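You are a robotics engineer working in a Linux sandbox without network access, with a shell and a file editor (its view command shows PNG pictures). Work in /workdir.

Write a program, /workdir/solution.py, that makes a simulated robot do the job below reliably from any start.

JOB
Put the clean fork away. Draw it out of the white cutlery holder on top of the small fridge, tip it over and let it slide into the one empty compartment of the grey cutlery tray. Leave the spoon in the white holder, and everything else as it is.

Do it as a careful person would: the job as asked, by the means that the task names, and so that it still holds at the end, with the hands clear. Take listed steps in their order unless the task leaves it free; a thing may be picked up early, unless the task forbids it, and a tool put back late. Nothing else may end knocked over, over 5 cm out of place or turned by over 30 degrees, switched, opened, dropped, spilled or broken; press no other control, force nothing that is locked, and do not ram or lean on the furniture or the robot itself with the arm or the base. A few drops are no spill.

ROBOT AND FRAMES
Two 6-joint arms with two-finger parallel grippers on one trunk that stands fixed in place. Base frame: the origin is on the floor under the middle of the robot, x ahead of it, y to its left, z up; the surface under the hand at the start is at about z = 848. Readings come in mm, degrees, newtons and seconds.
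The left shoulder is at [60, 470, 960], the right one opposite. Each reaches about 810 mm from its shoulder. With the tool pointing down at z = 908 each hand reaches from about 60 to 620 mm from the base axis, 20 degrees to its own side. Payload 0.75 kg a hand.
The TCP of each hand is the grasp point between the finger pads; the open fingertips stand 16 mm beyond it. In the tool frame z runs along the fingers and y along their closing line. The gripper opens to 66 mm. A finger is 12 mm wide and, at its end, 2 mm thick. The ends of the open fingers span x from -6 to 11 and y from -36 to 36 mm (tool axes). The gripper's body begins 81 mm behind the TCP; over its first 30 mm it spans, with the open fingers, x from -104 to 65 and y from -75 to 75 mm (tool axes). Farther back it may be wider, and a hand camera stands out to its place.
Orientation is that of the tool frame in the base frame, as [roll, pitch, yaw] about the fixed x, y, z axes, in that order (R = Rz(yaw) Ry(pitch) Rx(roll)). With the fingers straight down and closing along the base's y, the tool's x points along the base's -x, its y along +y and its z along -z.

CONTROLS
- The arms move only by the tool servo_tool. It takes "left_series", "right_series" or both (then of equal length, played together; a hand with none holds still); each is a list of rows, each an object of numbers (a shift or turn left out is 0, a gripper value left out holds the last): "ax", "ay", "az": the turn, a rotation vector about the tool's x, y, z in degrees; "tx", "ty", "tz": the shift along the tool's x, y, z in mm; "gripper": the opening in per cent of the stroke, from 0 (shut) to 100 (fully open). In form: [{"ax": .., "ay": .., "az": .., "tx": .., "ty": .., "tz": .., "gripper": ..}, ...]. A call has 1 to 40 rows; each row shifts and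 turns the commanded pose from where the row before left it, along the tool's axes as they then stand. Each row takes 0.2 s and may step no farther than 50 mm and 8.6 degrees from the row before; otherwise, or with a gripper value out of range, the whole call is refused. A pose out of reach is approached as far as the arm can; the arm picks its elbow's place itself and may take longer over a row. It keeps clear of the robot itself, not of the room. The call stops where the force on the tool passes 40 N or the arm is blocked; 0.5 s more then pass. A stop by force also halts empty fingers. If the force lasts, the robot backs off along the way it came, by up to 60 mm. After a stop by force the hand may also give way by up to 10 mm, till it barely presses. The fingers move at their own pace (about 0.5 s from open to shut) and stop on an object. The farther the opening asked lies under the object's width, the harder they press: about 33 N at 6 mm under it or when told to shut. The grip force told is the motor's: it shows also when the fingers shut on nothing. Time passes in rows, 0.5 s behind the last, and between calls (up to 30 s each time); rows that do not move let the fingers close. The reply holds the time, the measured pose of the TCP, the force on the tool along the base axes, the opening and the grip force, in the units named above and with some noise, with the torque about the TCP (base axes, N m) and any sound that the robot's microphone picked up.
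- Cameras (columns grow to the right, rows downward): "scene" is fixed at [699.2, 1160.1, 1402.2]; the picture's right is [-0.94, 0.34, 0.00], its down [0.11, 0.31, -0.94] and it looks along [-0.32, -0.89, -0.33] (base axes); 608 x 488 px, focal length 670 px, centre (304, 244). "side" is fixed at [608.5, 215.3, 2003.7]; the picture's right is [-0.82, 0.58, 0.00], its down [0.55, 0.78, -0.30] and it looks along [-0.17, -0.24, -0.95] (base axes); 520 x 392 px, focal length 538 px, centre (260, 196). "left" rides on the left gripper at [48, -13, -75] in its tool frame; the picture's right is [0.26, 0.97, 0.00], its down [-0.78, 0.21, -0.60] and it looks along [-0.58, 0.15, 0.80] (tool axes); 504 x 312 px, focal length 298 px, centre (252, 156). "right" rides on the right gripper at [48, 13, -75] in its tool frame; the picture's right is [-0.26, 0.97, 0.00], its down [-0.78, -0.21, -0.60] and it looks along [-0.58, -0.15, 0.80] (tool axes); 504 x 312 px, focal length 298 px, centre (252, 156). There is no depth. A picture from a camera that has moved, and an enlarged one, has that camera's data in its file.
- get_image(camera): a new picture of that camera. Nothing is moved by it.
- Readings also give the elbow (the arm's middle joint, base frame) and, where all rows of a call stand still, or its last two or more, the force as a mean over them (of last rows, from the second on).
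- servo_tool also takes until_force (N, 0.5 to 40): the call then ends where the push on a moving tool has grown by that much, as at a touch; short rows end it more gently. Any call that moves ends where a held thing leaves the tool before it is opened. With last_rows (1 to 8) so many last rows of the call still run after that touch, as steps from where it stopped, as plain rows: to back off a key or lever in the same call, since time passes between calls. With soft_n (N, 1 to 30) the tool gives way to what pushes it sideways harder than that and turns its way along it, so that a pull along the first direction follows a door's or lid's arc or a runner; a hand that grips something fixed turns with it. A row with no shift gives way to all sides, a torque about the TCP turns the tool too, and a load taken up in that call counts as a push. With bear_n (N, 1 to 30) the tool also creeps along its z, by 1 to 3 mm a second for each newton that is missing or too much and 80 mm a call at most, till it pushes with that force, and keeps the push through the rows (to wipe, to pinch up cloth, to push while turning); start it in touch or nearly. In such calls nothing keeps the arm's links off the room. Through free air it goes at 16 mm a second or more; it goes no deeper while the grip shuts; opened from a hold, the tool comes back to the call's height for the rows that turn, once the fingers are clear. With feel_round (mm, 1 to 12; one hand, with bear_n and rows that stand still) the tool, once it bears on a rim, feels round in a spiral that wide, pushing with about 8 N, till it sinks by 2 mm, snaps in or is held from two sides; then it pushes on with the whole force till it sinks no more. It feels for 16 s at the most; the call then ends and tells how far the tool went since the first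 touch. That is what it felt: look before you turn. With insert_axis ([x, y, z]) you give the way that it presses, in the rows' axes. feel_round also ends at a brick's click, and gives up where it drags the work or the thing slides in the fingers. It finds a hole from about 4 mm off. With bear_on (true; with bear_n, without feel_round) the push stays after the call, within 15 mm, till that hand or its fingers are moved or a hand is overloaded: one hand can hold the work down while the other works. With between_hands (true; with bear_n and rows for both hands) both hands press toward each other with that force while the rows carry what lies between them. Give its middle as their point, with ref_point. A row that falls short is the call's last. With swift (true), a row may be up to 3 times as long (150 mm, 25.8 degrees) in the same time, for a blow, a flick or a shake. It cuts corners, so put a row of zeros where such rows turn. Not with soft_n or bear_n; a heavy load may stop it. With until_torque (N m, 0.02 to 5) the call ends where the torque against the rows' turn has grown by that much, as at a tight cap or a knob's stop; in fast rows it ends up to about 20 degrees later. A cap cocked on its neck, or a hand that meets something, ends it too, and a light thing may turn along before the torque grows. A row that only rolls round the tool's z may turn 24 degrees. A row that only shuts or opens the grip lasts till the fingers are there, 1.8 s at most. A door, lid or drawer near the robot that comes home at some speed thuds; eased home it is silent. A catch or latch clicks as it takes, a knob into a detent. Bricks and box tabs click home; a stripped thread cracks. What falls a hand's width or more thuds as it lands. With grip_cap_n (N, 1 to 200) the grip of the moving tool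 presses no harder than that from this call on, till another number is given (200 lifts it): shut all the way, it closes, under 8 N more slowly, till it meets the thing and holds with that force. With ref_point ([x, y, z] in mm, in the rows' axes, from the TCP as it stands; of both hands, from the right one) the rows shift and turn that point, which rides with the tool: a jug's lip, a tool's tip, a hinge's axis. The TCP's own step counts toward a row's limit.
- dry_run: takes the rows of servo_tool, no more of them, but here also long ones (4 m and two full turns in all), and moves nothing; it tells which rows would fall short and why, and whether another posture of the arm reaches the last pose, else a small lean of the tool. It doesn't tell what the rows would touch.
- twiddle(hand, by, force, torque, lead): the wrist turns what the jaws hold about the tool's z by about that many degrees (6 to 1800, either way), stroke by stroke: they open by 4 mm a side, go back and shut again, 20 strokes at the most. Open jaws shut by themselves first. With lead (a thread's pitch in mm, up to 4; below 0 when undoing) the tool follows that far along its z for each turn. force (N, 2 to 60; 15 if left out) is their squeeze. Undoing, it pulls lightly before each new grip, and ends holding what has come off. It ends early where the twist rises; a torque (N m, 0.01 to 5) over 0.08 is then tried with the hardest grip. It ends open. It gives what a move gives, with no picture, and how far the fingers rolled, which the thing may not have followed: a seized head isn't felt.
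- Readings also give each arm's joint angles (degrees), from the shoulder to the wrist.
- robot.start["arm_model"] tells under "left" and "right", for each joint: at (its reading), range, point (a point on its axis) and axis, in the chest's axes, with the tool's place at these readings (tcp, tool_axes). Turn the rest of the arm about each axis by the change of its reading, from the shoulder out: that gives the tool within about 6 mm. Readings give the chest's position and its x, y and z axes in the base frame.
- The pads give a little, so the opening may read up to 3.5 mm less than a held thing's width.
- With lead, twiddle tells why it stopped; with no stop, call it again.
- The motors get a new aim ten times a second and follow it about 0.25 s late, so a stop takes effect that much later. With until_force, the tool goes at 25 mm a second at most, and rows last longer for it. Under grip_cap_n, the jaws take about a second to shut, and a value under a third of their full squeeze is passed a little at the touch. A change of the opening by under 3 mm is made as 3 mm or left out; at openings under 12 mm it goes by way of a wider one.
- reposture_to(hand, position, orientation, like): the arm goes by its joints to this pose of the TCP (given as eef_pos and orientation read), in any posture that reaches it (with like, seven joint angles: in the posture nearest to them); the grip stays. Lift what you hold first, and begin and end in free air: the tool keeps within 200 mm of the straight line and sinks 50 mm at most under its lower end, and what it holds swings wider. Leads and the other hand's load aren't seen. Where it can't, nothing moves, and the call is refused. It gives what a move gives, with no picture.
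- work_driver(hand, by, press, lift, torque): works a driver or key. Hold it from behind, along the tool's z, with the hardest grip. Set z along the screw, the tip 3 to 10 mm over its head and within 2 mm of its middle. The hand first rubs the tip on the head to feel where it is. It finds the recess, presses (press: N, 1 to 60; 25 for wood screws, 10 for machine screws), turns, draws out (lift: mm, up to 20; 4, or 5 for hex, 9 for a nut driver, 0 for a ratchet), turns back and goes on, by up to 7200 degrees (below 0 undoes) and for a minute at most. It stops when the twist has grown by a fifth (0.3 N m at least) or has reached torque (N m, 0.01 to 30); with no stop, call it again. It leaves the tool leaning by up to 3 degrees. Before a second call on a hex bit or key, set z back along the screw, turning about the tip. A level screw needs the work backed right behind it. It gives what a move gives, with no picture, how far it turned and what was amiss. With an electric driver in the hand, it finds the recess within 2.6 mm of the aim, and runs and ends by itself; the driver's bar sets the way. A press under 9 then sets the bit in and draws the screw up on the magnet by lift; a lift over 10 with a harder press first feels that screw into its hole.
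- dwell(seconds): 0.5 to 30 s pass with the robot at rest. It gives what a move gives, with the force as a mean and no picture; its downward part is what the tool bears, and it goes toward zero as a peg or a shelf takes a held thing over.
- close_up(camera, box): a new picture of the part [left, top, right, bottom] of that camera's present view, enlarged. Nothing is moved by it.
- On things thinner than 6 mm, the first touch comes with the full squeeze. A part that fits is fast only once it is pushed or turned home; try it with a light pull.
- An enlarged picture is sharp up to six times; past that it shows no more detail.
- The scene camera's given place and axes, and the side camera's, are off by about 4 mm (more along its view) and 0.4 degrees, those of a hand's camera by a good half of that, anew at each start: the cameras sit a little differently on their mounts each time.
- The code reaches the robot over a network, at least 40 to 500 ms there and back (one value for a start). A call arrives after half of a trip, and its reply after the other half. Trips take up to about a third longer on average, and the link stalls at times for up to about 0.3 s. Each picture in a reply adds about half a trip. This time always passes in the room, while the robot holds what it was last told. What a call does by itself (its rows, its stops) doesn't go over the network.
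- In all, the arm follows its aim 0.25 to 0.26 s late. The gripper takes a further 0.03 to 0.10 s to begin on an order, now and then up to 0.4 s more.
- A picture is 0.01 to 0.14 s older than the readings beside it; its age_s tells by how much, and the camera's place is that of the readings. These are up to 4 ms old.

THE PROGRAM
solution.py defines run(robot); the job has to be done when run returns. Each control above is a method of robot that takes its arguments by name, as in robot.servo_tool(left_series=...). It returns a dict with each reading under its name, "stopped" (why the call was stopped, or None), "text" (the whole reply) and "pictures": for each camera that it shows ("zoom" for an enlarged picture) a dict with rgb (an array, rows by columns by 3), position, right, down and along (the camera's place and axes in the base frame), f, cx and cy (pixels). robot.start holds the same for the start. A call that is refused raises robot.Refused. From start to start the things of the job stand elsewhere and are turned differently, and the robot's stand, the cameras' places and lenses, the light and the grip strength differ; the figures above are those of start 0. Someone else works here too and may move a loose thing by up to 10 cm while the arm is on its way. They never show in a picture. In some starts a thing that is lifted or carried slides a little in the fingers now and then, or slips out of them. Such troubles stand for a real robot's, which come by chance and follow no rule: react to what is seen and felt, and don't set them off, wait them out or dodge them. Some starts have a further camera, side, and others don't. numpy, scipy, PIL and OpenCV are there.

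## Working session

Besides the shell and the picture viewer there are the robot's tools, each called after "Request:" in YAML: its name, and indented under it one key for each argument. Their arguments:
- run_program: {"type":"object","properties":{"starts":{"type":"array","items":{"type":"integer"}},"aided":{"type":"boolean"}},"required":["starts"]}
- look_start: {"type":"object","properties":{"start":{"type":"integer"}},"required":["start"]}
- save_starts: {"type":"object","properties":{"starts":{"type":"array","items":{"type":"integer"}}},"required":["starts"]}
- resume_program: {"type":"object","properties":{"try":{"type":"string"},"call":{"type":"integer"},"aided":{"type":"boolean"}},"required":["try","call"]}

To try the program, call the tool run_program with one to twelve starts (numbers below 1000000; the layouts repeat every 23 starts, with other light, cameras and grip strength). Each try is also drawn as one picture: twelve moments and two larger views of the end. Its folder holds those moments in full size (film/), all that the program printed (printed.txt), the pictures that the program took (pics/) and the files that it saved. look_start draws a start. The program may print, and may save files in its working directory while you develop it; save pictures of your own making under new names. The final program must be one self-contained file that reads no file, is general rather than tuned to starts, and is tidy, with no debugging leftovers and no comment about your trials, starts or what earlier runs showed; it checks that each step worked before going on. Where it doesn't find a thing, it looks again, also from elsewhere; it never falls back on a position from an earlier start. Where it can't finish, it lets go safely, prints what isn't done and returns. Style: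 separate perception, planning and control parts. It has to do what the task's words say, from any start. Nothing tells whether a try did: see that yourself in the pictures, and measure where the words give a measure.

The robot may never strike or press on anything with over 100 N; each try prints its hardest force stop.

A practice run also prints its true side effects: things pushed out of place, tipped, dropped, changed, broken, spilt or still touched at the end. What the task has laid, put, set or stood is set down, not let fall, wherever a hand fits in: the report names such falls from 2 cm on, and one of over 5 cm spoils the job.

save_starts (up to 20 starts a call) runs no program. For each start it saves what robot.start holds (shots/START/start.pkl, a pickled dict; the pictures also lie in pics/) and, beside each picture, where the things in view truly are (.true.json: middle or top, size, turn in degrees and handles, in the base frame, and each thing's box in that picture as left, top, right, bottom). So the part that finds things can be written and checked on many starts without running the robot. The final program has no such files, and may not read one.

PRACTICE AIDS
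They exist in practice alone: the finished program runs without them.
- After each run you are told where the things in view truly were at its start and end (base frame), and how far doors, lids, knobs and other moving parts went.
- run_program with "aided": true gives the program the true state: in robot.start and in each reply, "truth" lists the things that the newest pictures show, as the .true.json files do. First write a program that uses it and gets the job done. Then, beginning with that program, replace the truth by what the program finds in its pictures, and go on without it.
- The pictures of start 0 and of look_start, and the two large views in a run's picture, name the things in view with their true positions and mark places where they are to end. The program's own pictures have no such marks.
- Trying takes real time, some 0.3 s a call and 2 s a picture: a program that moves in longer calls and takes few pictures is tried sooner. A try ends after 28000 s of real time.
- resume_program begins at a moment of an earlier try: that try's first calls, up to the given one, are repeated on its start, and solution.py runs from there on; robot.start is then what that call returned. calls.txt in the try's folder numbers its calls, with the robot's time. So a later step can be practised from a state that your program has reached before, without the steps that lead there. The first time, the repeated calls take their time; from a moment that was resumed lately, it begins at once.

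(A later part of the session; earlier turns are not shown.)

```bash
cd /workdir; ls; ls src runs; cat kin.py; cat aik.py; cat src/x_base.py
```

```text
aik.py
crop.py
kin.py
mont.py
pics
runs
shots
showlog.py
solution.py
src
start0
summ.py
t1.py
t2.py
t3.py
t4.py
t5.py
t6.py
v
runs:
003_start19
004_start19
005_start19
006_start19
007_start19
008_start19

src:
e1.py
e2.py
e3.py
e4.py
x_base.py
import numpy as np
from scipy.spatial.transform import Rotation as Rot
def unit(v):
    v=np.asarray(v,float); return v/np.linalg.norm(v)
def pose(R,p):
    T=np.eye(4); T[:3,:3]=R; T[:3,3]=p; return T
def rotv(v): return Rot.from_rotvec(v).as_matrix()
def frame(z,y):
    z=unit(z); y=unit(np.asarray(y,float)-z*np.dot(y,z)); return np.column_stack([np.cross(y,z),y,z])
class Arm:
    def __init__(s,start,side):
        m=start['arm_model'][side]; k=[i for i,r in enumerate(m['range']) if r[1]>r[0]]
        s.k=k; c=np.array(start['chest position'])
        s.q0=np.array(m['at'])[k]; s.rng=np.array(m['range'])[k]
        s.pt=np.array(m['point'])[k]+c; s.ax=np.array([unit(a) for a in np.array(m['axis'])[k]])
        s.T0=pose(Rot.from_matrix(np.array(m['tool_axes']).T).as_matrix(),np.array(m['tcp'])+c)
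    def fk(s,q,jac=False):
        T=np.eye(4); ax=[];pt=[]
        for i in range(6):
            ax.append(T[:3,:3]@s.ax[i]); pt.append(T[:3,:3]@s.pt[i]+T[:3,3])
            R=rotv(s.ax[i]*np.radians(q[i]-s.q0[i])); T=T@pose(R,s.pt[i]-R@s.pt[i])
        T=T@s.T0
        if not jac: return T
        ax=np.array(ax);pt=np.array(pt)
        return T,np.vstack([np.cross(ax,T[:3,3]-pt).T,200*ax.T])
    def ik(s,T,q):
        q=np.array(q,float)
        for _ in range(60):
            C,J=s.fk(q,True)
            e=np.r_[T[:3,3]-C[:3,3],200*Rot.from_matrix(T[:3,:3]@C[:3,:3].T).as_rotvec()]
            if np.linalg.norm(e)<0.05: break
            d=np.degrees(J.T@np.linalg.solve(J@J.T+25*np.eye(6),e)); d*=min(1,15/np.abs(d).max())
            q=np.clip(q+d,s.rng[:,0],s.rng[:,1])
        return q,np.linalg.norm(e)
from kin import *
def aik(T,side):
    sg=1 if side=='left' else -1
    S=np.array([60,470*sg,960.]); L1,L2,L3=305.9,300,199.8
    W=T[:3,3]-L3*T[:3,2]-S; az=np.arctan2(W[1],W[0]); r=np.linalg.norm(W); rc=min(r,605.8)
    el=np.arctan2(np.hypot(W[0],W[1]),W[2])
    a1=el-np.arccos((L1**2+rc**2-L2**2)/(2*L1*rc)); a2=el+np.arccos((L2**2+rc**2-L1**2)/(2*L2*rc))
    F=rotv([0,0,az])@rotv([0,a2,0]); M=F.T@T[:3,:3]
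    q5=np.arccos(np.clip(M[2,2],-1,1)); q4=np.arctan2(M[1,2],M[0,2]); q6=np.arctan2(M[2,1],-M[2,0])
    q=np.degrees([-sg*az,a1,a2-a1,-sg*q4,q5,-sg*q6]); q[1]-=11.25;q[2]+=11.25
    return q,r
if __name__=='__main__':
    import pickle
    s=pickle.load(open('shots/0/start.pkl','rb'))
    for h in('left','right'):
        A=Arm(s,h); q=[30,20,70,40,50,60]; print(aik(A.fk(q),h))
import pickle, time
LOG=[]
def read_pose(r,h): return pose(Rot.from_euler('xyz',r[h+'_orientation'],degrees=True).as_matrix(),r[h+'_eef_pos'])
def rows_between(A,B,mm=25,deg=6):
    rv=Rot.from_matrix(A[:3,:3].T@B[:3,:3]).as_rotvec(); d=B[:3,3]-A[:3,3]
    n=int(max(1,np.ceil(np.linalg.norm(d)/mm),np.ceil(np.degrees(np.linalg.norm(rv))/deg)))
    out=[]
    for i in range(n):
        R=A[:3,:3]@rotv(rv*i/n); t=R.T@d/n; a=np.degrees(rv/n)
        out.append(dict(tx=float(t[0]),ty=float(t[1]),tz=float(t[2]),ax=float(a[0]),ay=float(a[1]),az=float(a[2])))
    return out
def diff(A,B): return np.round(np.r_[B[:3,3]-A[:3,3],np.degrees(Rot.from_matrix(B[:3,:3]@A[:3,:3].T).as_rotvec())],1)
class X:
    def __init__(s,robot):
        s.r=robot; s.last=robot.start; s.cmd={h:read_pose(s.last,h) for h in('left','right')}; LOG.append(('start',robot.start))
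    def call(s,tag,name,**k):
        t=time.time(); r=getattr(s.r,name)(**k); LOG.append((tag,r))
        if 'left_eef_pos' in r: s.last=r
        print(tag,name,'t',r.get('time'),'real',round(time.time()-t,1),'stop',r.get('stopped'),list(r.get('pictures',{})))
        return r
    def move(s,h,T,tag='mv',mm=25,deg=6,grip=None,**k):
        rows=rows_between(s.cmd[h],T,mm,deg)
        if grip is not None:
            for r in rows: r['gripper']=grip
        for i in range(0,len(rows),40):
            r=s.call(tag,'servo_tool',**{h+'_series':rows[i:i+40]},**k)
        s.cmd[h]=T.copy(); print('   err',diff(T,read_pose(r,h)),r[h+'_joint angles'],r[h+'_wrist_force'],r[h+'_opening'],r[h+'_grip_force'])
        d=diff(T,read_pose(r,h))
        if r['stopped'] or np.abs(d[:3]).max()>35 or np.abs(d[3:]).max()>6: print(r['text']); raise RuntimeError('off')
        return r
    def save(s): pickle.dump(LOG,open('log.pkl','wb'))
def proj(p,X):
    d=np.array(X,float)-p['position']; z=d@p['along']
    return np.array([p['cx']+p['f']*(d@p['right'])/z,p['cy']+p['f']*(d@p['down'])/z]),z
def truth(r,name,key='centre'):
    for t in r['truth']:
        if t['name']==name and key in t: return t
def zoom_at(x,cam,P,half_mm,tag='zoom',pic=None):
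    p=pic or x.r.start['pictures'][cam]; uv,z=proj(p,P); h,w=p['rgb'].shape[:2]
    a=max(half_mm*p['f']/z,w/12); b=a*h/w
    u=np.clip(uv[0],a,w-a); v=np.clip(uv[1],b,h-b)
    return x.call(tag,'close_up',camera=cam,box=[int(u-a),int(v-b),int(u+a),int(v+b)])
def go(x,h,T,tag='go',tol=1.5,n=3,keep=False,**k):
    C=T
    if keep:
        M=read_pose(x.last,h); C=pose(T[:3,:3]@M[:3,:3].T@x.cmd[h][:3,:3],T[:3,3]+x.cmd[h][:3,3]-M[:3,3])
    r=x.move(h,C,tag,**k); r['cmd']=C;r['hand']=h
    for i in range(n):
        M=read_pose(r,h); e=T[:3,3]-M[:3,3]
        if np.linalg.norm(e)<tol or r['stopped']: break
        C=pose(T[:3,:3]@M[:3,:3].T@C[:3,:3],C[:3,3]+e)
        r=x.move(h,C,tag+'+'); r['cmd']=C;r['hand']=h
    print('  ',tag,'final',diff(T,read_pose(r,h)))
    return r
def cam_in_tool(start,h):
    p=start['pictures'][h]; return np.linalg.inv(read_pose(start,h))@pose(Rot.from_matrix(np.column_stack([p['right'],p['down'],p['along']])).as_matrix(),p['position'])
def fork_axis(t):
    a,e=np.radians([t['yaw'],min(t['tilt'],180-t['tilt'])]); return np.array([np.cos(a)*np.cos(e),np.sin(a)*np.cos(e),np.sin(e)])
def report(x,r,tag):
    print('  TRUE',tag,[(t['name'],t['centre'],t['yaw'],t['tilt']) for t in r['truth'] if t['name'] in('fork','cutlery holder','tablespoon','cutlery tray') and 'centre' in t])
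```

```bash
cd /workdir; cat src/e3.py; cat src/e4.py; cat mont.py crop.py showlog.py
```

```text
def run(robot):
    x=X(robot); VIEWS=True
    try:
        r=robot.start; report(x,r,'start')
        t=truth(r,'fork'); f=np.array(t['centre'])+[-25,9,57]
        R=frame((.08,-.95,-.30),(-1,0,-.22))
        if r['left_eef_pos'][1]<400: x.move('left',pose(x.cmd['left'][:3,:3],[350,300,1150]),'up',40,8)
        r=go(x,'left',pose(R,f-R[:,2]*100+[0,0,30]),'L100',n=0,mm=40,deg=8)
        r=x.call('img','get_image',camera='left'); report(x,r,'L100')
        t=truth(r,'fork'); f=np.array(t['centre'])+fork_axis(t)*62
        r=go(x,'left',pose(R,f-R[:,2]*40+[1,0,0]),'L40',grip=70)
        r=x.call('img','get_image',camera='left'); report(x,r,'L40')
        t=truth(r,'fork'); f=np.array(t['centre'])+fork_axis(t)*62
        r=go(x,'left',pose(R,f+[1,0,0]),'L0',mm=10,keep=True)
        r=x.call('img','get_image',camera='left'); report(x,r,'L0')
        r=x.move('left',x.cmd['left'],'shut',grip=0); report(x,r,'shut')
        r=go(x,'left',pose(R,f+[-12,4,70]),'lift',mm=12,n=0); report(x,r,'lift')
        r=go(x,'left',pose(frame((.3,-.93,-.18),(-1,0,-.2)),f+[-25,6,195]),'lift',mm=15,n=1,tol=5); report(x,r,'lift')
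        if r['left_opening']<1: print('LOST',r['text']); x.call('img','get_image',camera='side'); return
        a=np.array([.709,.41,.574]); w=rotv(a*np.radians(-5))@np.array([-.5,.866,0]); up=np.cross(a,w)
        r=go(x,'left',pose(frame(-.45*a-.89*w,up)@rotv([0,0,-.12]),[540,-20,1140]),'carry',n=1,tol=5); report(x,r,'carry')
        if r['left_opening']<1: print('LOST',r['text']); x.call('img','get_image',camera='side'); return
        r=x.call('img','get_image',camera='side'); report(x,r,'hand')
        t=truth(r,'fork'); c=np.array(t['centre']); a=fork_axis(t)
        if a@(read_pose(x.last,'left')[:3,3]-c)<0: a=-a
        up=unit(up-a*(up@a)); w=np.cross(up,a); print(a,w,up)
        zoom_at(x,'side',c,130); zoom_at(x,'scene',c,130)
        G=c-a*40
        if VIEWS:
          for th,back,sh in((-10,70,-20),(10,80,-30),(25,80,-40)):
            th=np.radians(th); Rr=frame(-up*np.cos(th)+a*np.sin(th),w)
            r=go(x,'right',pose(Rr,G-Rr[:,2]*back-Rr[:,0]*sh),'view',n=0)
            r=x.call('img','get_image',camera='right'); report(x,r,'view')
            zoom_at(x,'right',c,80,pic=r['pictures']['right'])
        th=np.radians(25); Rr=frame(-up*np.cos(th)+a*np.sin(th),w)
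        r=go(x,'right',pose(Rr,G-Rr[:,2]*40),'pre')
        r=x.call('img','get_image',camera='right'); report(x,r,'pre')
        r=go(x,'right',pose(Rr,G-Rr[:,2]*2),'in',keep=True,mm=10)
        r=x.call('img','get_image',camera='right'); report(x,r,'in')
        zoom_at(x,'side',c,100); zoom_at(x,'scene',c,100)
        r=x.move('right',x.cmd['right'],'shut',grip=0); report(x,r,'shut')
        r=x.call('img','get_image',camera='right')
        r=x.move('left',x.cmd['left'],'open',grip=60); report(x,r,'open')
        r=x.call('img','get_image',camera='left')
        T=x.cmd['left'].copy(); T[:3,3]-=T[:3,2]*70; r=x.move('left',T,'back'); report(x,r,'back')
        r=x.call('img','get_image',camera='left')
        T[:3,3]+=[-60,150,40]; r=x.move('left',T,'back'); 
        g=np.array(truth(r,'cutlery tray','top')['top']); Rr=frame((.423,0,-.906),(0,1,0))
        r=go(x,'right',pose(Rr,g+[-65,0,100]),'over',n=1); report(x,r,'over')
        r=x.call('img','get_image',camera='right'); report(x,r,'over')
        r=go(x,'right',pose(Rr,g+[-65,0,22]),'down',mm=10); report(x,r,'down')
        r=x.call('img','get_image',camera='right'); report(x,r,'down')
        zoom_at(x,'scene',g,130)
        r=x.move('right',x.cmd['right'],'open',grip=45); report(x,r,'open')
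        r=go(x,'right',pose(Rr,g+[-110,0,130]),'up',n=0)
        r=go(x,'right',pose(frame((0,0,-1),(0,1,0)),g+[-170,-20,170]),'look',n=0,grip=100)
        r=x.call('img','get_image',camera='right'); report(x,r,'end')
        zoom_at(x,'side',g,150)
    finally: x.save()
def cam_pose_tool(h):
    s=1 if h=='left' else -1
    R=Rot.from_matrix(np.column_stack([[.26*s,.97,0],[-.78,.21*s,-.6],[-.58,.15*s,.8]])).as_matrix()
    return pose(R,[48,-13*s,-75])
def look(h,P,along,down,dist):
    al=unit(along); dn=unit(down-al*(al@down))
    return pose(np.column_stack([np.cross(dn,al),dn,al]),P-al*dist)@np.linalg.inv(cam_pose_tool(h))
def run(robot):
    x=X(robot)
    try:
        r=go(x,'left',pose(frame((.1,-.99,-.12),(-1,0,0)),[500,0,1190]),'show',n=0)
        r=x.call('img','get_image',camera='side'); report(x,r,'hand')
        c=np.array(truth(r,'fork')['centre']); up=np.array([0,0,1.])
        for al,d in(((1,0.0,0),190),((.7,.7,0),190),((0.1,1,0),190),((-.1,1,0),190)):
            r=go(x,'right',look('right',c,al,up,d),'view',n=1)
            r=x.call('img','get_image',camera='right'); report(x,r,'view'); p=r['pictures']['right']
            for dz in(-50,0,50): zoom_at(x,'right',c+[0,0,dz],65,pic=p)
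    finally: x.save()
import pickle,numpy as np,cv2,sys
def mont(ims,nc,scale=1.0,labels=None):
    h=max(i.shape[0] for i in ims); w=max(i.shape[1] for i in ims)
    nr=(len(ims)+nc-1)//nc
    M=np.zeros((nr*h,nc*w,3),np.uint8)
    for k,i in enumerate(ims):
        i=np.ascontiguousarray(i).copy()
        if labels is not None: cv2.putText(i,str(labels[k]),(5,20),0,0.6,(255,255,0),2)
        M[(k//nc)*h:(k//nc)*h+i.shape[0],(k%nc)*w:(k%nc)*w+i.shape[1]]=i
    if scale!=1: M=cv2.resize(M,None,fx=scale,fy=scale,interpolation=cv2.INTER_AREA)
    return M
def save(p,M): cv2.imwrite(p,M[:,:,::-1])
if __name__=='__main__':
    for cam in ['scene','side','right','left']:
        for b in range(2):
            ids=list(range(b*12,b*12+12))
            ims=[pickle.load(open(f'shots/{i}/start.pkl','rb'))['pictures'][cam]['rgb'] for i in ids]
            save(f'v/{cam}{b}.png',mont(ims,4,0.8 if cam=='scene' else 0.9,ids))
import pickle,json,glob,numpy as np,cv2
from mont import *
def proj(p,X):
    d=np.array(X,float)-p['position']; z=d@p['along']
    return np.array([p['cx']+p['f']*(d@p['right'])/z,p['cy']+p['f']*(d@p['down'])/z]),z
def things(i):
    th={}
    for f in glob.glob(f'shots/{i}/pics/*.true.json'):
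        for t in json.load(open(f))['things']:
            th[t['name']+('_goal' if 'top' in t else '')]=t
    return th
if __name__=='__main__':
  ims=[];lab=[]
  for i in [5,7,10,11,18,19,20,21,16,22,3,26]:
    s=pickle.load(open(f'shots/{i}/start.pkl','rb'))
    p=s['pictures']['scene']; c=np.array(things(i)['fork']['centre'])+[0,-20,-10]
    uv,z=proj(p,c); r=int(p['f']*120/z)
    im=cv2.getRectSubPix(p['rgb'],(2*r,2*r),tuple(uv))
    ims.append(cv2.resize(im,(450,450),interpolation=cv2.INTER_CUBIC));lab.append(i)
  save('v/a.png',mont(ims,4,1,lab))
import sys
from mont import *
def load(d): return pickle.load(open(d+'/log.pkl','rb'))
if __name__=='__main__':
    L=load(sys.argv[1]); ims=[];lab=[]
    for k,(t,r) in enumerate(L[1:],1):
        for c,p in r.get('pictures',{}).items(): 
            if len(sys.argv)<=3 or k in eval(sys.argv[3]): ims.append(p['rgb']);lab.append(f'{k} {t}')
    save('v/a.png',mont(ims,int(sys.argv[2]) if len(sys.argv)>2 else 3,1,lab))
```

View /workdir/start0/pics/000_scene.png

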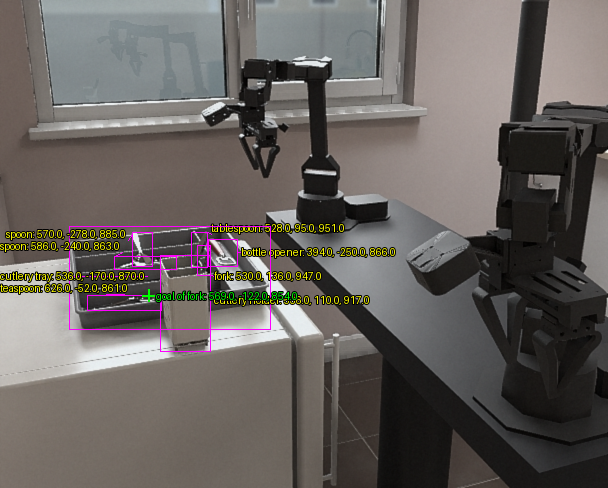

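```bash
cd /workdir; python3 showlog.py runs/007_start19 4; ls runs/007_start19; cat runs/007_start19/printed.txt | cut -c1-260 | head -120
```

```text
calls.txt
film
film.png
log.pkl
pics
printed.txt
solution.py
  TRUE start [('fork', [535.0, 136.0, 947.0], 160.0, 66), ('tablespoon', [533.0, 95.0, 951.0], -175.0, 64), ('cutlery holder', [541.0, 110.0, 917.0], 90.0, 0), ('cutlery tray', [541.0, -170.0, 870.0], 90.0, 0)]
up servo_tool t 1.4 real 1.0 stop None []
   err [ 4.1 -1.2 -7.8  0.3  1.1 -0. ] [30.1, -0.4, 0.0, 74.6, 0.1, 107.5, 30.1] [-0.2, 0.3, -8.0] 66.0 0.1
L100 servo_tool t 4.8 real 2.1 stop None []
   err [-1.4  0.3  5.5 -0.1 -0.5 -0.6] [5.3, 17.1, 0.0, 92.5, 76.6, 75.4, 59.7] [2.8, 1.4, 5.1] 66.0 0.1
   L100 final [-1.4  0.3  5.5 -0.1 -0.5 -0.6]
img get_image t None real 0.9 stop None ['left']
  TRUE L100 [('fork', [535.0, 136.0, 947.0], 160.0, 66), ('tablespoon', [533.0, 95.0, 951.0], -175.0, 64), ('cutlery holder', [541.0, 110.0, 917.0], 90.0, 0), ('cutlery tray', [541.0, -170.0, 870.0], 90.0, 0)]
L40 servo_tool t 6.5 real 1.0 stop None []
   err [-0.7  1.3  5.9 -0.3 -0.1  0.1] [12.5, 23.3, 0.0, 92.8, 81.4, 67.4, 54.9] [-2.4, 1.5, 3.2] 46.0 0.1
L40+ servo_tool t 7.3 real 1.1 stop None []
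   err [-1.   0.3  5.5 -0.5 -0.1 -0. ] [12.8, 24.0, 0.0, 92.8, 81.5, 67.1, 54.3] [-6.5, 3.5, 2.6] 46.0 0.1
   L40 final [-0.3 -0.9 -0.3 -0.1  0.  -0.1]
img get_image t None real 0.6 stop None ['left']
  TRUE L40 [('fork', [535.0, 136.0, 947.0], 160.0, 66), ('tablespoon', [533.0, 95.0, 951.0], -175.0, 64), ('cutlery holder', [541.0, 110.0, 917.0], 90.0, 0), ('cutlery tray', [541.0, -170.0, 870.0], 90.0, 0)]
L0 servo_tool t 8.9 real 0.9 stop None []
   err [-1.7  1.2  1.8 -0.3 -0.  -0.2] [17.1, 27.4, 0.0, 90.2, 83.2, 63.2, 54.2] [-14.3, 5.1, 1.3] 46.0 0.1
L0+ servo_tool t 9.8 real 0.5 stop None []
   err [-1.6  0.7 -0.8 -0.2  0.3 -0.2] [17.3, 27.4, 0.0, 89.9, 83.2, 62.9, 54.8] [-10.5, 4.7, -0.5] 46.0 0.1
L0+ servo_tool t 10.6 real 0.5 stop None []
   err [-0.5  0.  -2.3 -0.1  0.9  0. ] [17.3, 27.4, 0.0, 89.6, 83.2, 62.8, 55.4] [-12.2, 2.5, -1.6] 46.0 0.1
L0+ servo_tool t 11.6 real 0.6 stop None []
   err [ 0.7 -0.6 -3.8  0.   0.9  0.1] [17.3, 27.4, 0.0, 89.6, 83.2, 62.8, 54.7] [5.9, -1.6, 0.0] 46.0 0.0
   L0 final [ 1.2 -0.6 -1.4  0.1  0.   0. ]
img get_image t None real 1.0 stop None ['left']
  TRUE L0 [('fork', [535.0, 136.0, 947.0], 160.0, 66), ('tablespoon', [533.0, 95.0, 951.0], -175.0, 64), ('cutlery holder', [541.0, 110.0, 917.0], 90.0, 0), ('cutlery tray', [541.0, -170.0, 870.0], 90.0, 0)]
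shut servo_tool t 13.0 real 0.9 stop None []
   err [ 0.6 -0.6 -3.7  0.1  0.3 -0.1] [17.3, 27.4, 0.0, 89.6, 83.2, 62.8, 54.2] [2.9, -1.6, 0.4] 2.9 32.4
  TRUE shut [('fork', [539.0, 136.0, 948.0], 158.0, 68), ('tablespoon', [533.0, 95.0, 951.0], -175.0, 64), ('cutlery holder', [541.0, 110.0, 917.0], 90.0, 0), ('cutlery tray', [541.0, -170.0, 870.0], 90.0, 0)]
lift servo_tool t 14.8 real 1.5 stop None []
   err [  3.1  -0.7 -18.7   0.4   2.    0.4] [17.3, 21.4, 0.0, 88.3, 79.0, 64.1, 65.1] [0.6, -1.2, -7.5] 2.9 33.6
   lift final [  3.1  -0.7 -18.7   0.4   2.    0.4]
  TRUE lift [('fork', [526.0, 140.0, 999.0], 155.0, 71), ('tablespoon', [533.0, 95.0, 951.0], -175.0, 64), ('cutlery holder', [541.0, 111.0, 917.0], 89.0, 0), ('cutlery tray', [541.0, -170.0, 870.0], 90.0, 0)]
lift servo_tool t 17.3 real 2.2 stop None []
   err [  6.3   1.6 -17.2   0.4   2.    0.1] [19.4, 7.3, 0.0, 88.2, 79.9, 52.7, 78.6] [1.2, 1.3, -7.9] 2.9 33.4
lift+ servo_tool t 18.1 real 1.1 stop None []
   err [  7.5   0.3 -16.7   0.4   2.    0.1] [20.0, 6.2, 0.0, 86.9, 79.3, 52.3, 79.2] [0.8, 0.8, -7.4] 2.9 32.7
   lift final [ 1.2 -1.3  0.6  0.  -0.  -0. ]
  TRUE lift [('fork', [518.0, 140.0, 1145.0], 159.0, 68), ('tablespoon', [533.0, 95.0, 951.0], -175.0, 64), ('cutlery holder', [541.0, 111.0, 917.0], 89.0, 0), ('cutlery tray', [541.0, -170.0, 870.0], 90.0, 0)]
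carry servo_tool t 21.5 real 3.0 stop None []
   err [4.2 3.2 0.7 0.2 0.1 0.3] [32.1, 45.0, 0.0, 35.3, 69.2, 56.4, 173.1] [-23.9, 13.4, -6.7] 2.9 33.0
carry+ servo_tool t 22.6 real 0.9 stop None []
   err [ 5.6  1.6 -7.4  0.5  0.6  0.1] [32.5, 45.3, 0.0, 36.4, 70.0, 56.1, 171.9] [14.4, -8.0, 5.5] 2.9 33.4
   carry final [ 1.4 -1.6 -8.1  0.3  0.5 -0.2]
  TRUE carry [('fork', [502.0, -44.0, 1092.0], 30.0, 143), ('tablespoon', [533.0, 95.0, 951.0], -175.0, 64), ('cutlery holder', [541.0, 111.0, 917.0], 89.0, 0), ('cutlery tray', [541.0, -170.0, 870.0], 90.0, 0)]
img get_image t None real 1.1 stop None ['side']
  TRUE hand [('fork', [502.0, -44.0, 1091.0], 30.0, 143), ('tablespoon', [533.0, 95.0, 951.0], -175.0, 64), ('cutlery holder', [541.0, 111.0, 917.0], 89.0, 0), ('cutlery tray', [541.0, -170.0, 870.0], 90.0, 0)]
[0.69163864 0.39931776 0.60181502] [-0.45264172  0.88896816 -0.06964974] [-0.56280677 -0.22423414  0.7955926 ]
zoom close_up t None real 0.7 stop None ['zoom']
zoom close_up t None real 0.7 stop None ['zoom']
view servo_tool t 25.1 real 1.8 stop None []
   err [-3.5 -3.1  2.7 -0.   0.7 -0.2] [51.9, 21.8, 0.0, 51.7, -14.0, 83.7, 22.9] [-13.2, -16.0, -9.5] 66.0 0.0
   view final [-3.5 -3.1  2.7 -0.   0.7 -0.2]
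img get_image t None real 0.7 stop None ['right']
  TRUE view [('fork', [502.0, -44.0, 1091.0], 30.0, 143), ('tablespoon', [533.0, 95.0, 951.0], -175.0, 64), ('cutlery holder', [541.0, 111.0, 917.0], 89.0, 0), ('cutlery tray', [541.0, -170.0, 870.0], 90.0, 0)]
zoom close_up t None real 0.6 stop None ['zoom']
view servo_tool t 27.0 real 1.5 stop None []
   err [  3.7   2.2 -11.5  -0.8   1.4  -0.3] [56.4, 5.8, 0.0, 88.9, -31.4, 49.5, 40.8] [11.5, 16.0, 5.7] 66.0 0.0
   view final [  3.7   2.2 -11.5  -0.8   1.4  -0.3]
img get_image t None real 0.8 stop None ['right']
  TRUE view [('fork', [502.0, -44.0, 1091.0], 30.0, 143), ('tablespoon', [533.0, 95.0, 951.0], -175.0, 64), ('cutlery holder', [541.0, 111.0, 917.0], 89.0, 0), ('cutlery tray', [541.0, -170.0, 870.0], 90.0, 0)]
zoom close_up t None real 0.7 stop None ['zoom']
view servo_tool t 28.8 real 1.2 stop None []
   err [ 2.6  0.5 -8.1 -1.   0.8 -0.6] [59.3, 1.1, 0.0, 108.6, -66.8, 33.4, 76.6] [9.2, 15.9, 0.6] 66.0 0.0
   view final [ 2.6  0.5 -8.1 -1.   0.8 -0.6]
img get_image t None real 1.0 stop None ['right']
  TRUE view [('fork', [502.0, -45.0, 1091.0], 30.0, 143), ('tablespoon', [533.0, 95.0, 951.0], -175.0, 64), ('cutlery holder', [541.0, 111.0, 917.0], 89.0, 0), ('cutlery tray', [541.0, -170.0, 870.0], 90.0, 0)]
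zoom close_up t None real 0.6 stop None ['zoom']
pre servo_tool t 30.4 real 1.1 stop None []
   err [-3.9 -4.2  0.5 -0.1  0.1 -0.1] [55.4, 6.5, 0.0, 97.2, -58.4, 31.9, 65.1] [-10.1, -12.0, -2.9] 66.0 0.0
pre+ servo_tool t 31.2 real 0.8 stop None []
   err [-3.8 -4.5  0.2 -0.2  0.4 -0.1] [55.3, 7.6, 0.0, 95.9, -57.9, 31.9, 64.6] [-10.9, -13.5, -4.4] 66.0 0.1
   pre final [ 0.2 -0.2 -0.3 -0.1  0.3 -0. ]
img get_image t None real 0.7 stop None ['right']
  TRUE pre [('fork', [502.0, -45.0, 1091.0], 30.0, 143), ('tablespoon', [533.0, 95.0, 951.0], -175.0, 64), ('cutlery holder', [541.0, 111.0, 917.0], 89.0, 0), ('cutlery tray', [541.0, -170.0, 870.0], 90.0, 0)]
in servo_tool t 32.9 real 1.4 stop None []
   err [-3.4 -3.6 -0.2  0.2  0.5 -0.4] [53.1, 14.0, 0.0, 90.7, -58.8, 29.4, 65.1] [-11.9, -13.8, -2.8] 66.0 0.2
   in final [ 0.4  0.9 -0.4  0.3  0.1 -0.3]
img get_image t None real 0.7 stop None ['right']
  TRUE in [('fork', [502.0, -45.0, 1091.0], 30.0, 143), ('tablespoon', [533.0, 95.0, 951.0], -175.0, 64), ('cutlery holder', [541.0, 111.0, 917.0], 89.0, 0), ('cutlery tray', [541.0, -170.0, 870.0], 90.0, 0)]
zoom close_up t None real 0.8 stop None ['zoom']
zoom close_up t None real 0.8 stop None ['zoom']
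shut servo_tool t 34.5 real 1.0 stop None []
   err [  4.7 -10.2   0.    1.3   0.8  -1.8] [51.9, 14.1, 0.0, 90.6, -58.7, 29.0, 66.2] [-5.4, -12.5, 0.6] 14.3 33.7
  TRUE shut [('fork', [501.0, -36.0, 1092.0], 22.0, 142), ('tablespoon', [533.0, 95.0, 951.0], -175.0, 64), ('cutlery holder', [541.0, 111.0, 917.0], 89.0, 0), ('cutlery tray', [541.0, -170.0, 870.0], 90.0, 0)]
img get_image t None real 0.8 stop None ['right']
open servo_tool t 35.7 real 1.0 stop None []
   err [  6.1   0.9 -11.9   0.7   0.8   0.3] [32.6, 45.2, 0.0, 37.2, 70.2, 55.7, 171.5] [3.4, -1.7, -0.6] 39.8 0.0
  TRUE open [('fork', [489.0, -29.0, 1097.0], 23.0, 93), ('tablespoon', [533.0, 95.0, 951.0], -175.0, 64), ('cutlery holder', [541.0, 111.0, 917.0], 89.0, 0), ('cutlery tray', [541.0, -170.0, 870.0], 90.0, 0)]
img get_image t None real 1.1 stop None ['left']
back servo_tool t 37.3 real 1.1 stop None []
   err [  8.6  -4.7 -17.3   0.8   1.5   0.4] [26.9, 34.3, 0.0, 55.2, 75.8, 59.0, 162.3] [22.3, -12.6, 3.1] 39.8 0.1
  TRUE back [('fork', [490.0, -28.0, 1097.0], 24.0, 92), ('tablespoon', [533.0, 95.0, 951.0], -175.0, 64), ('cutlery holder', [541.0, 111.0, 917.0], 89.0, 0), ('cutlery tray', [541.0, -170.0, 870.0], 90.0, 0)]
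img get_image t None real 0.8 stop None ['left']
back servo_tool t 39.5 real 1.5 stop None []
   err [  5.9  -0.6 -10.    0.1   1.3   0.4] [11.3, 9.5, 0.0, 85.1, 79.7, 73.2, 152.8] [16.6, -4.6, 3.8] 39.8 0.0
over servo_tool t 41.8 real 2.3 stop None []
   err [-4.8 -1.3  1.3  0.2  0.1  0.2] [43.9, 30.6, 0.0, 69.3, -18.9, 62.8, 49.9] [-17.8, -17.8, 0.1] 0.7 32.9
over+ servo_tool t 42.6 real 0.7 stop None []
   err [-4.1 -1.   1.5  0.5  0.4  0.1] [43.5, 31.8, 0.0, 67.4, -18.5, 63.4, 49.5] [-18.8, -16.5, 0.4] 0.7 33.2
   over final [ 0.7  0.3  0.2  0.4  0.2 -0.1]
  TRUE over [('fork', [545.0, -113.0, 957.0], -6.0, 92), ('tablespoon', [533.0, 95.0, 951.0], -175.0, 64), ('cutlery tray', [541.0, -170.0, 870.0], 90.0, 0), ('cutlery holder', [541.0, 111.0, 917.0], 89.0, 0)]
img get_image t None real 0.7 stop None ['right']
  TRUE over [('fork', [545.0, -113.0, 957.0], -6.0, 92), ('tablespoon', [533.0, 95.0, 951.0], -175.0, 64), ('cutlery tray', [541.0, -170.0, 870.0], 90.0, 0), ('cutlery holder', [541.0, 111.0, 917.0], 89.0, 0)]
down servo_tool t 45.0 real 2.0 stop None []
   err [ 1.5  0.9  7.6  0.7 -0.1 -0.4] [43.5, 35.6, 0.0, 74.8, -21.0, 52.4, 54.4] [4.0, 3.6, 6.7] 0.7 32.7
down+ servo_tool t 45.9 real 1.2 stop None []
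   err [ 1.4  0.7  8.4  0.8  0.1 -0.4] [43.6, 36.1, 0.0, 75.3, -21.4, 52.0, 54.4] [4.7, 2.8, 5.0] 0.7 32.6
   down final [-0.1 -0.2  0.8  0.1  0.2 -0.1]
  TRUE down [('fork', [543.0, -110.0, 879.0], -5.0, 92), ('tablespoon', [533.0, 95.0, 951.0], -175.0, 64), ('cutlery tray', [541.0, -170.0, 870.0], 90.0, 0), ('cutlery holder', [541.0, 111.0, 917.0], 89.0, 0)]
img get_image t None real 0.6 stop None ['right']
  TRUE down [('fork', [543.0, -111.0, 878.0], -5.0, 92), ('tablespoon', [533.0, 95.0, 951.0], -175.0, 64), ('cutlery tray', [541.0, -170.0, 870.0], 90.0, 0), ('cutlery holder', [541.0, 111.0, 917.0], 89.0, 0)]
zoom close_up t None real 0.9 stop None ['zoom']
open servo_tool t 47.3 real 0.9 stop None []
   err [ 1.5  0.7  7.1  0.8  0.2 -0.3] [43.6, 36.1, 0.0, 75.4, -21.5, 51.9, 54.3] [3.3, 4.0, 5.0] 29.6 0.0
  TRUE open [('fork', [541.0, -105.0, 861.0], -4.0, 178), ('tablespoon', [533.0, 95.0, 951.0], -175.0, 64), ('cutlery tray', [541.0, -170.0, 870.0], 90.0, 0), ('cutlery holder', [541.0, 111.0, 917.0], 89.0, 0)]
up servo_tool t 48.9 real 1.3 stop None []
   err [  2.7  -2.9 -20.1  -1.5   1.5  -0.3] [47.0, 25.9, 0.0, 75.1, -19.9, 65.0, 53.1] [-0.4, -2.5, -9.4] 29.6 0.2
   up final [  2.7  -2.9 -20.1  -1.5   1.5  -0.3]
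look servo_tool t 50.6 real 1.0 stop None []
```

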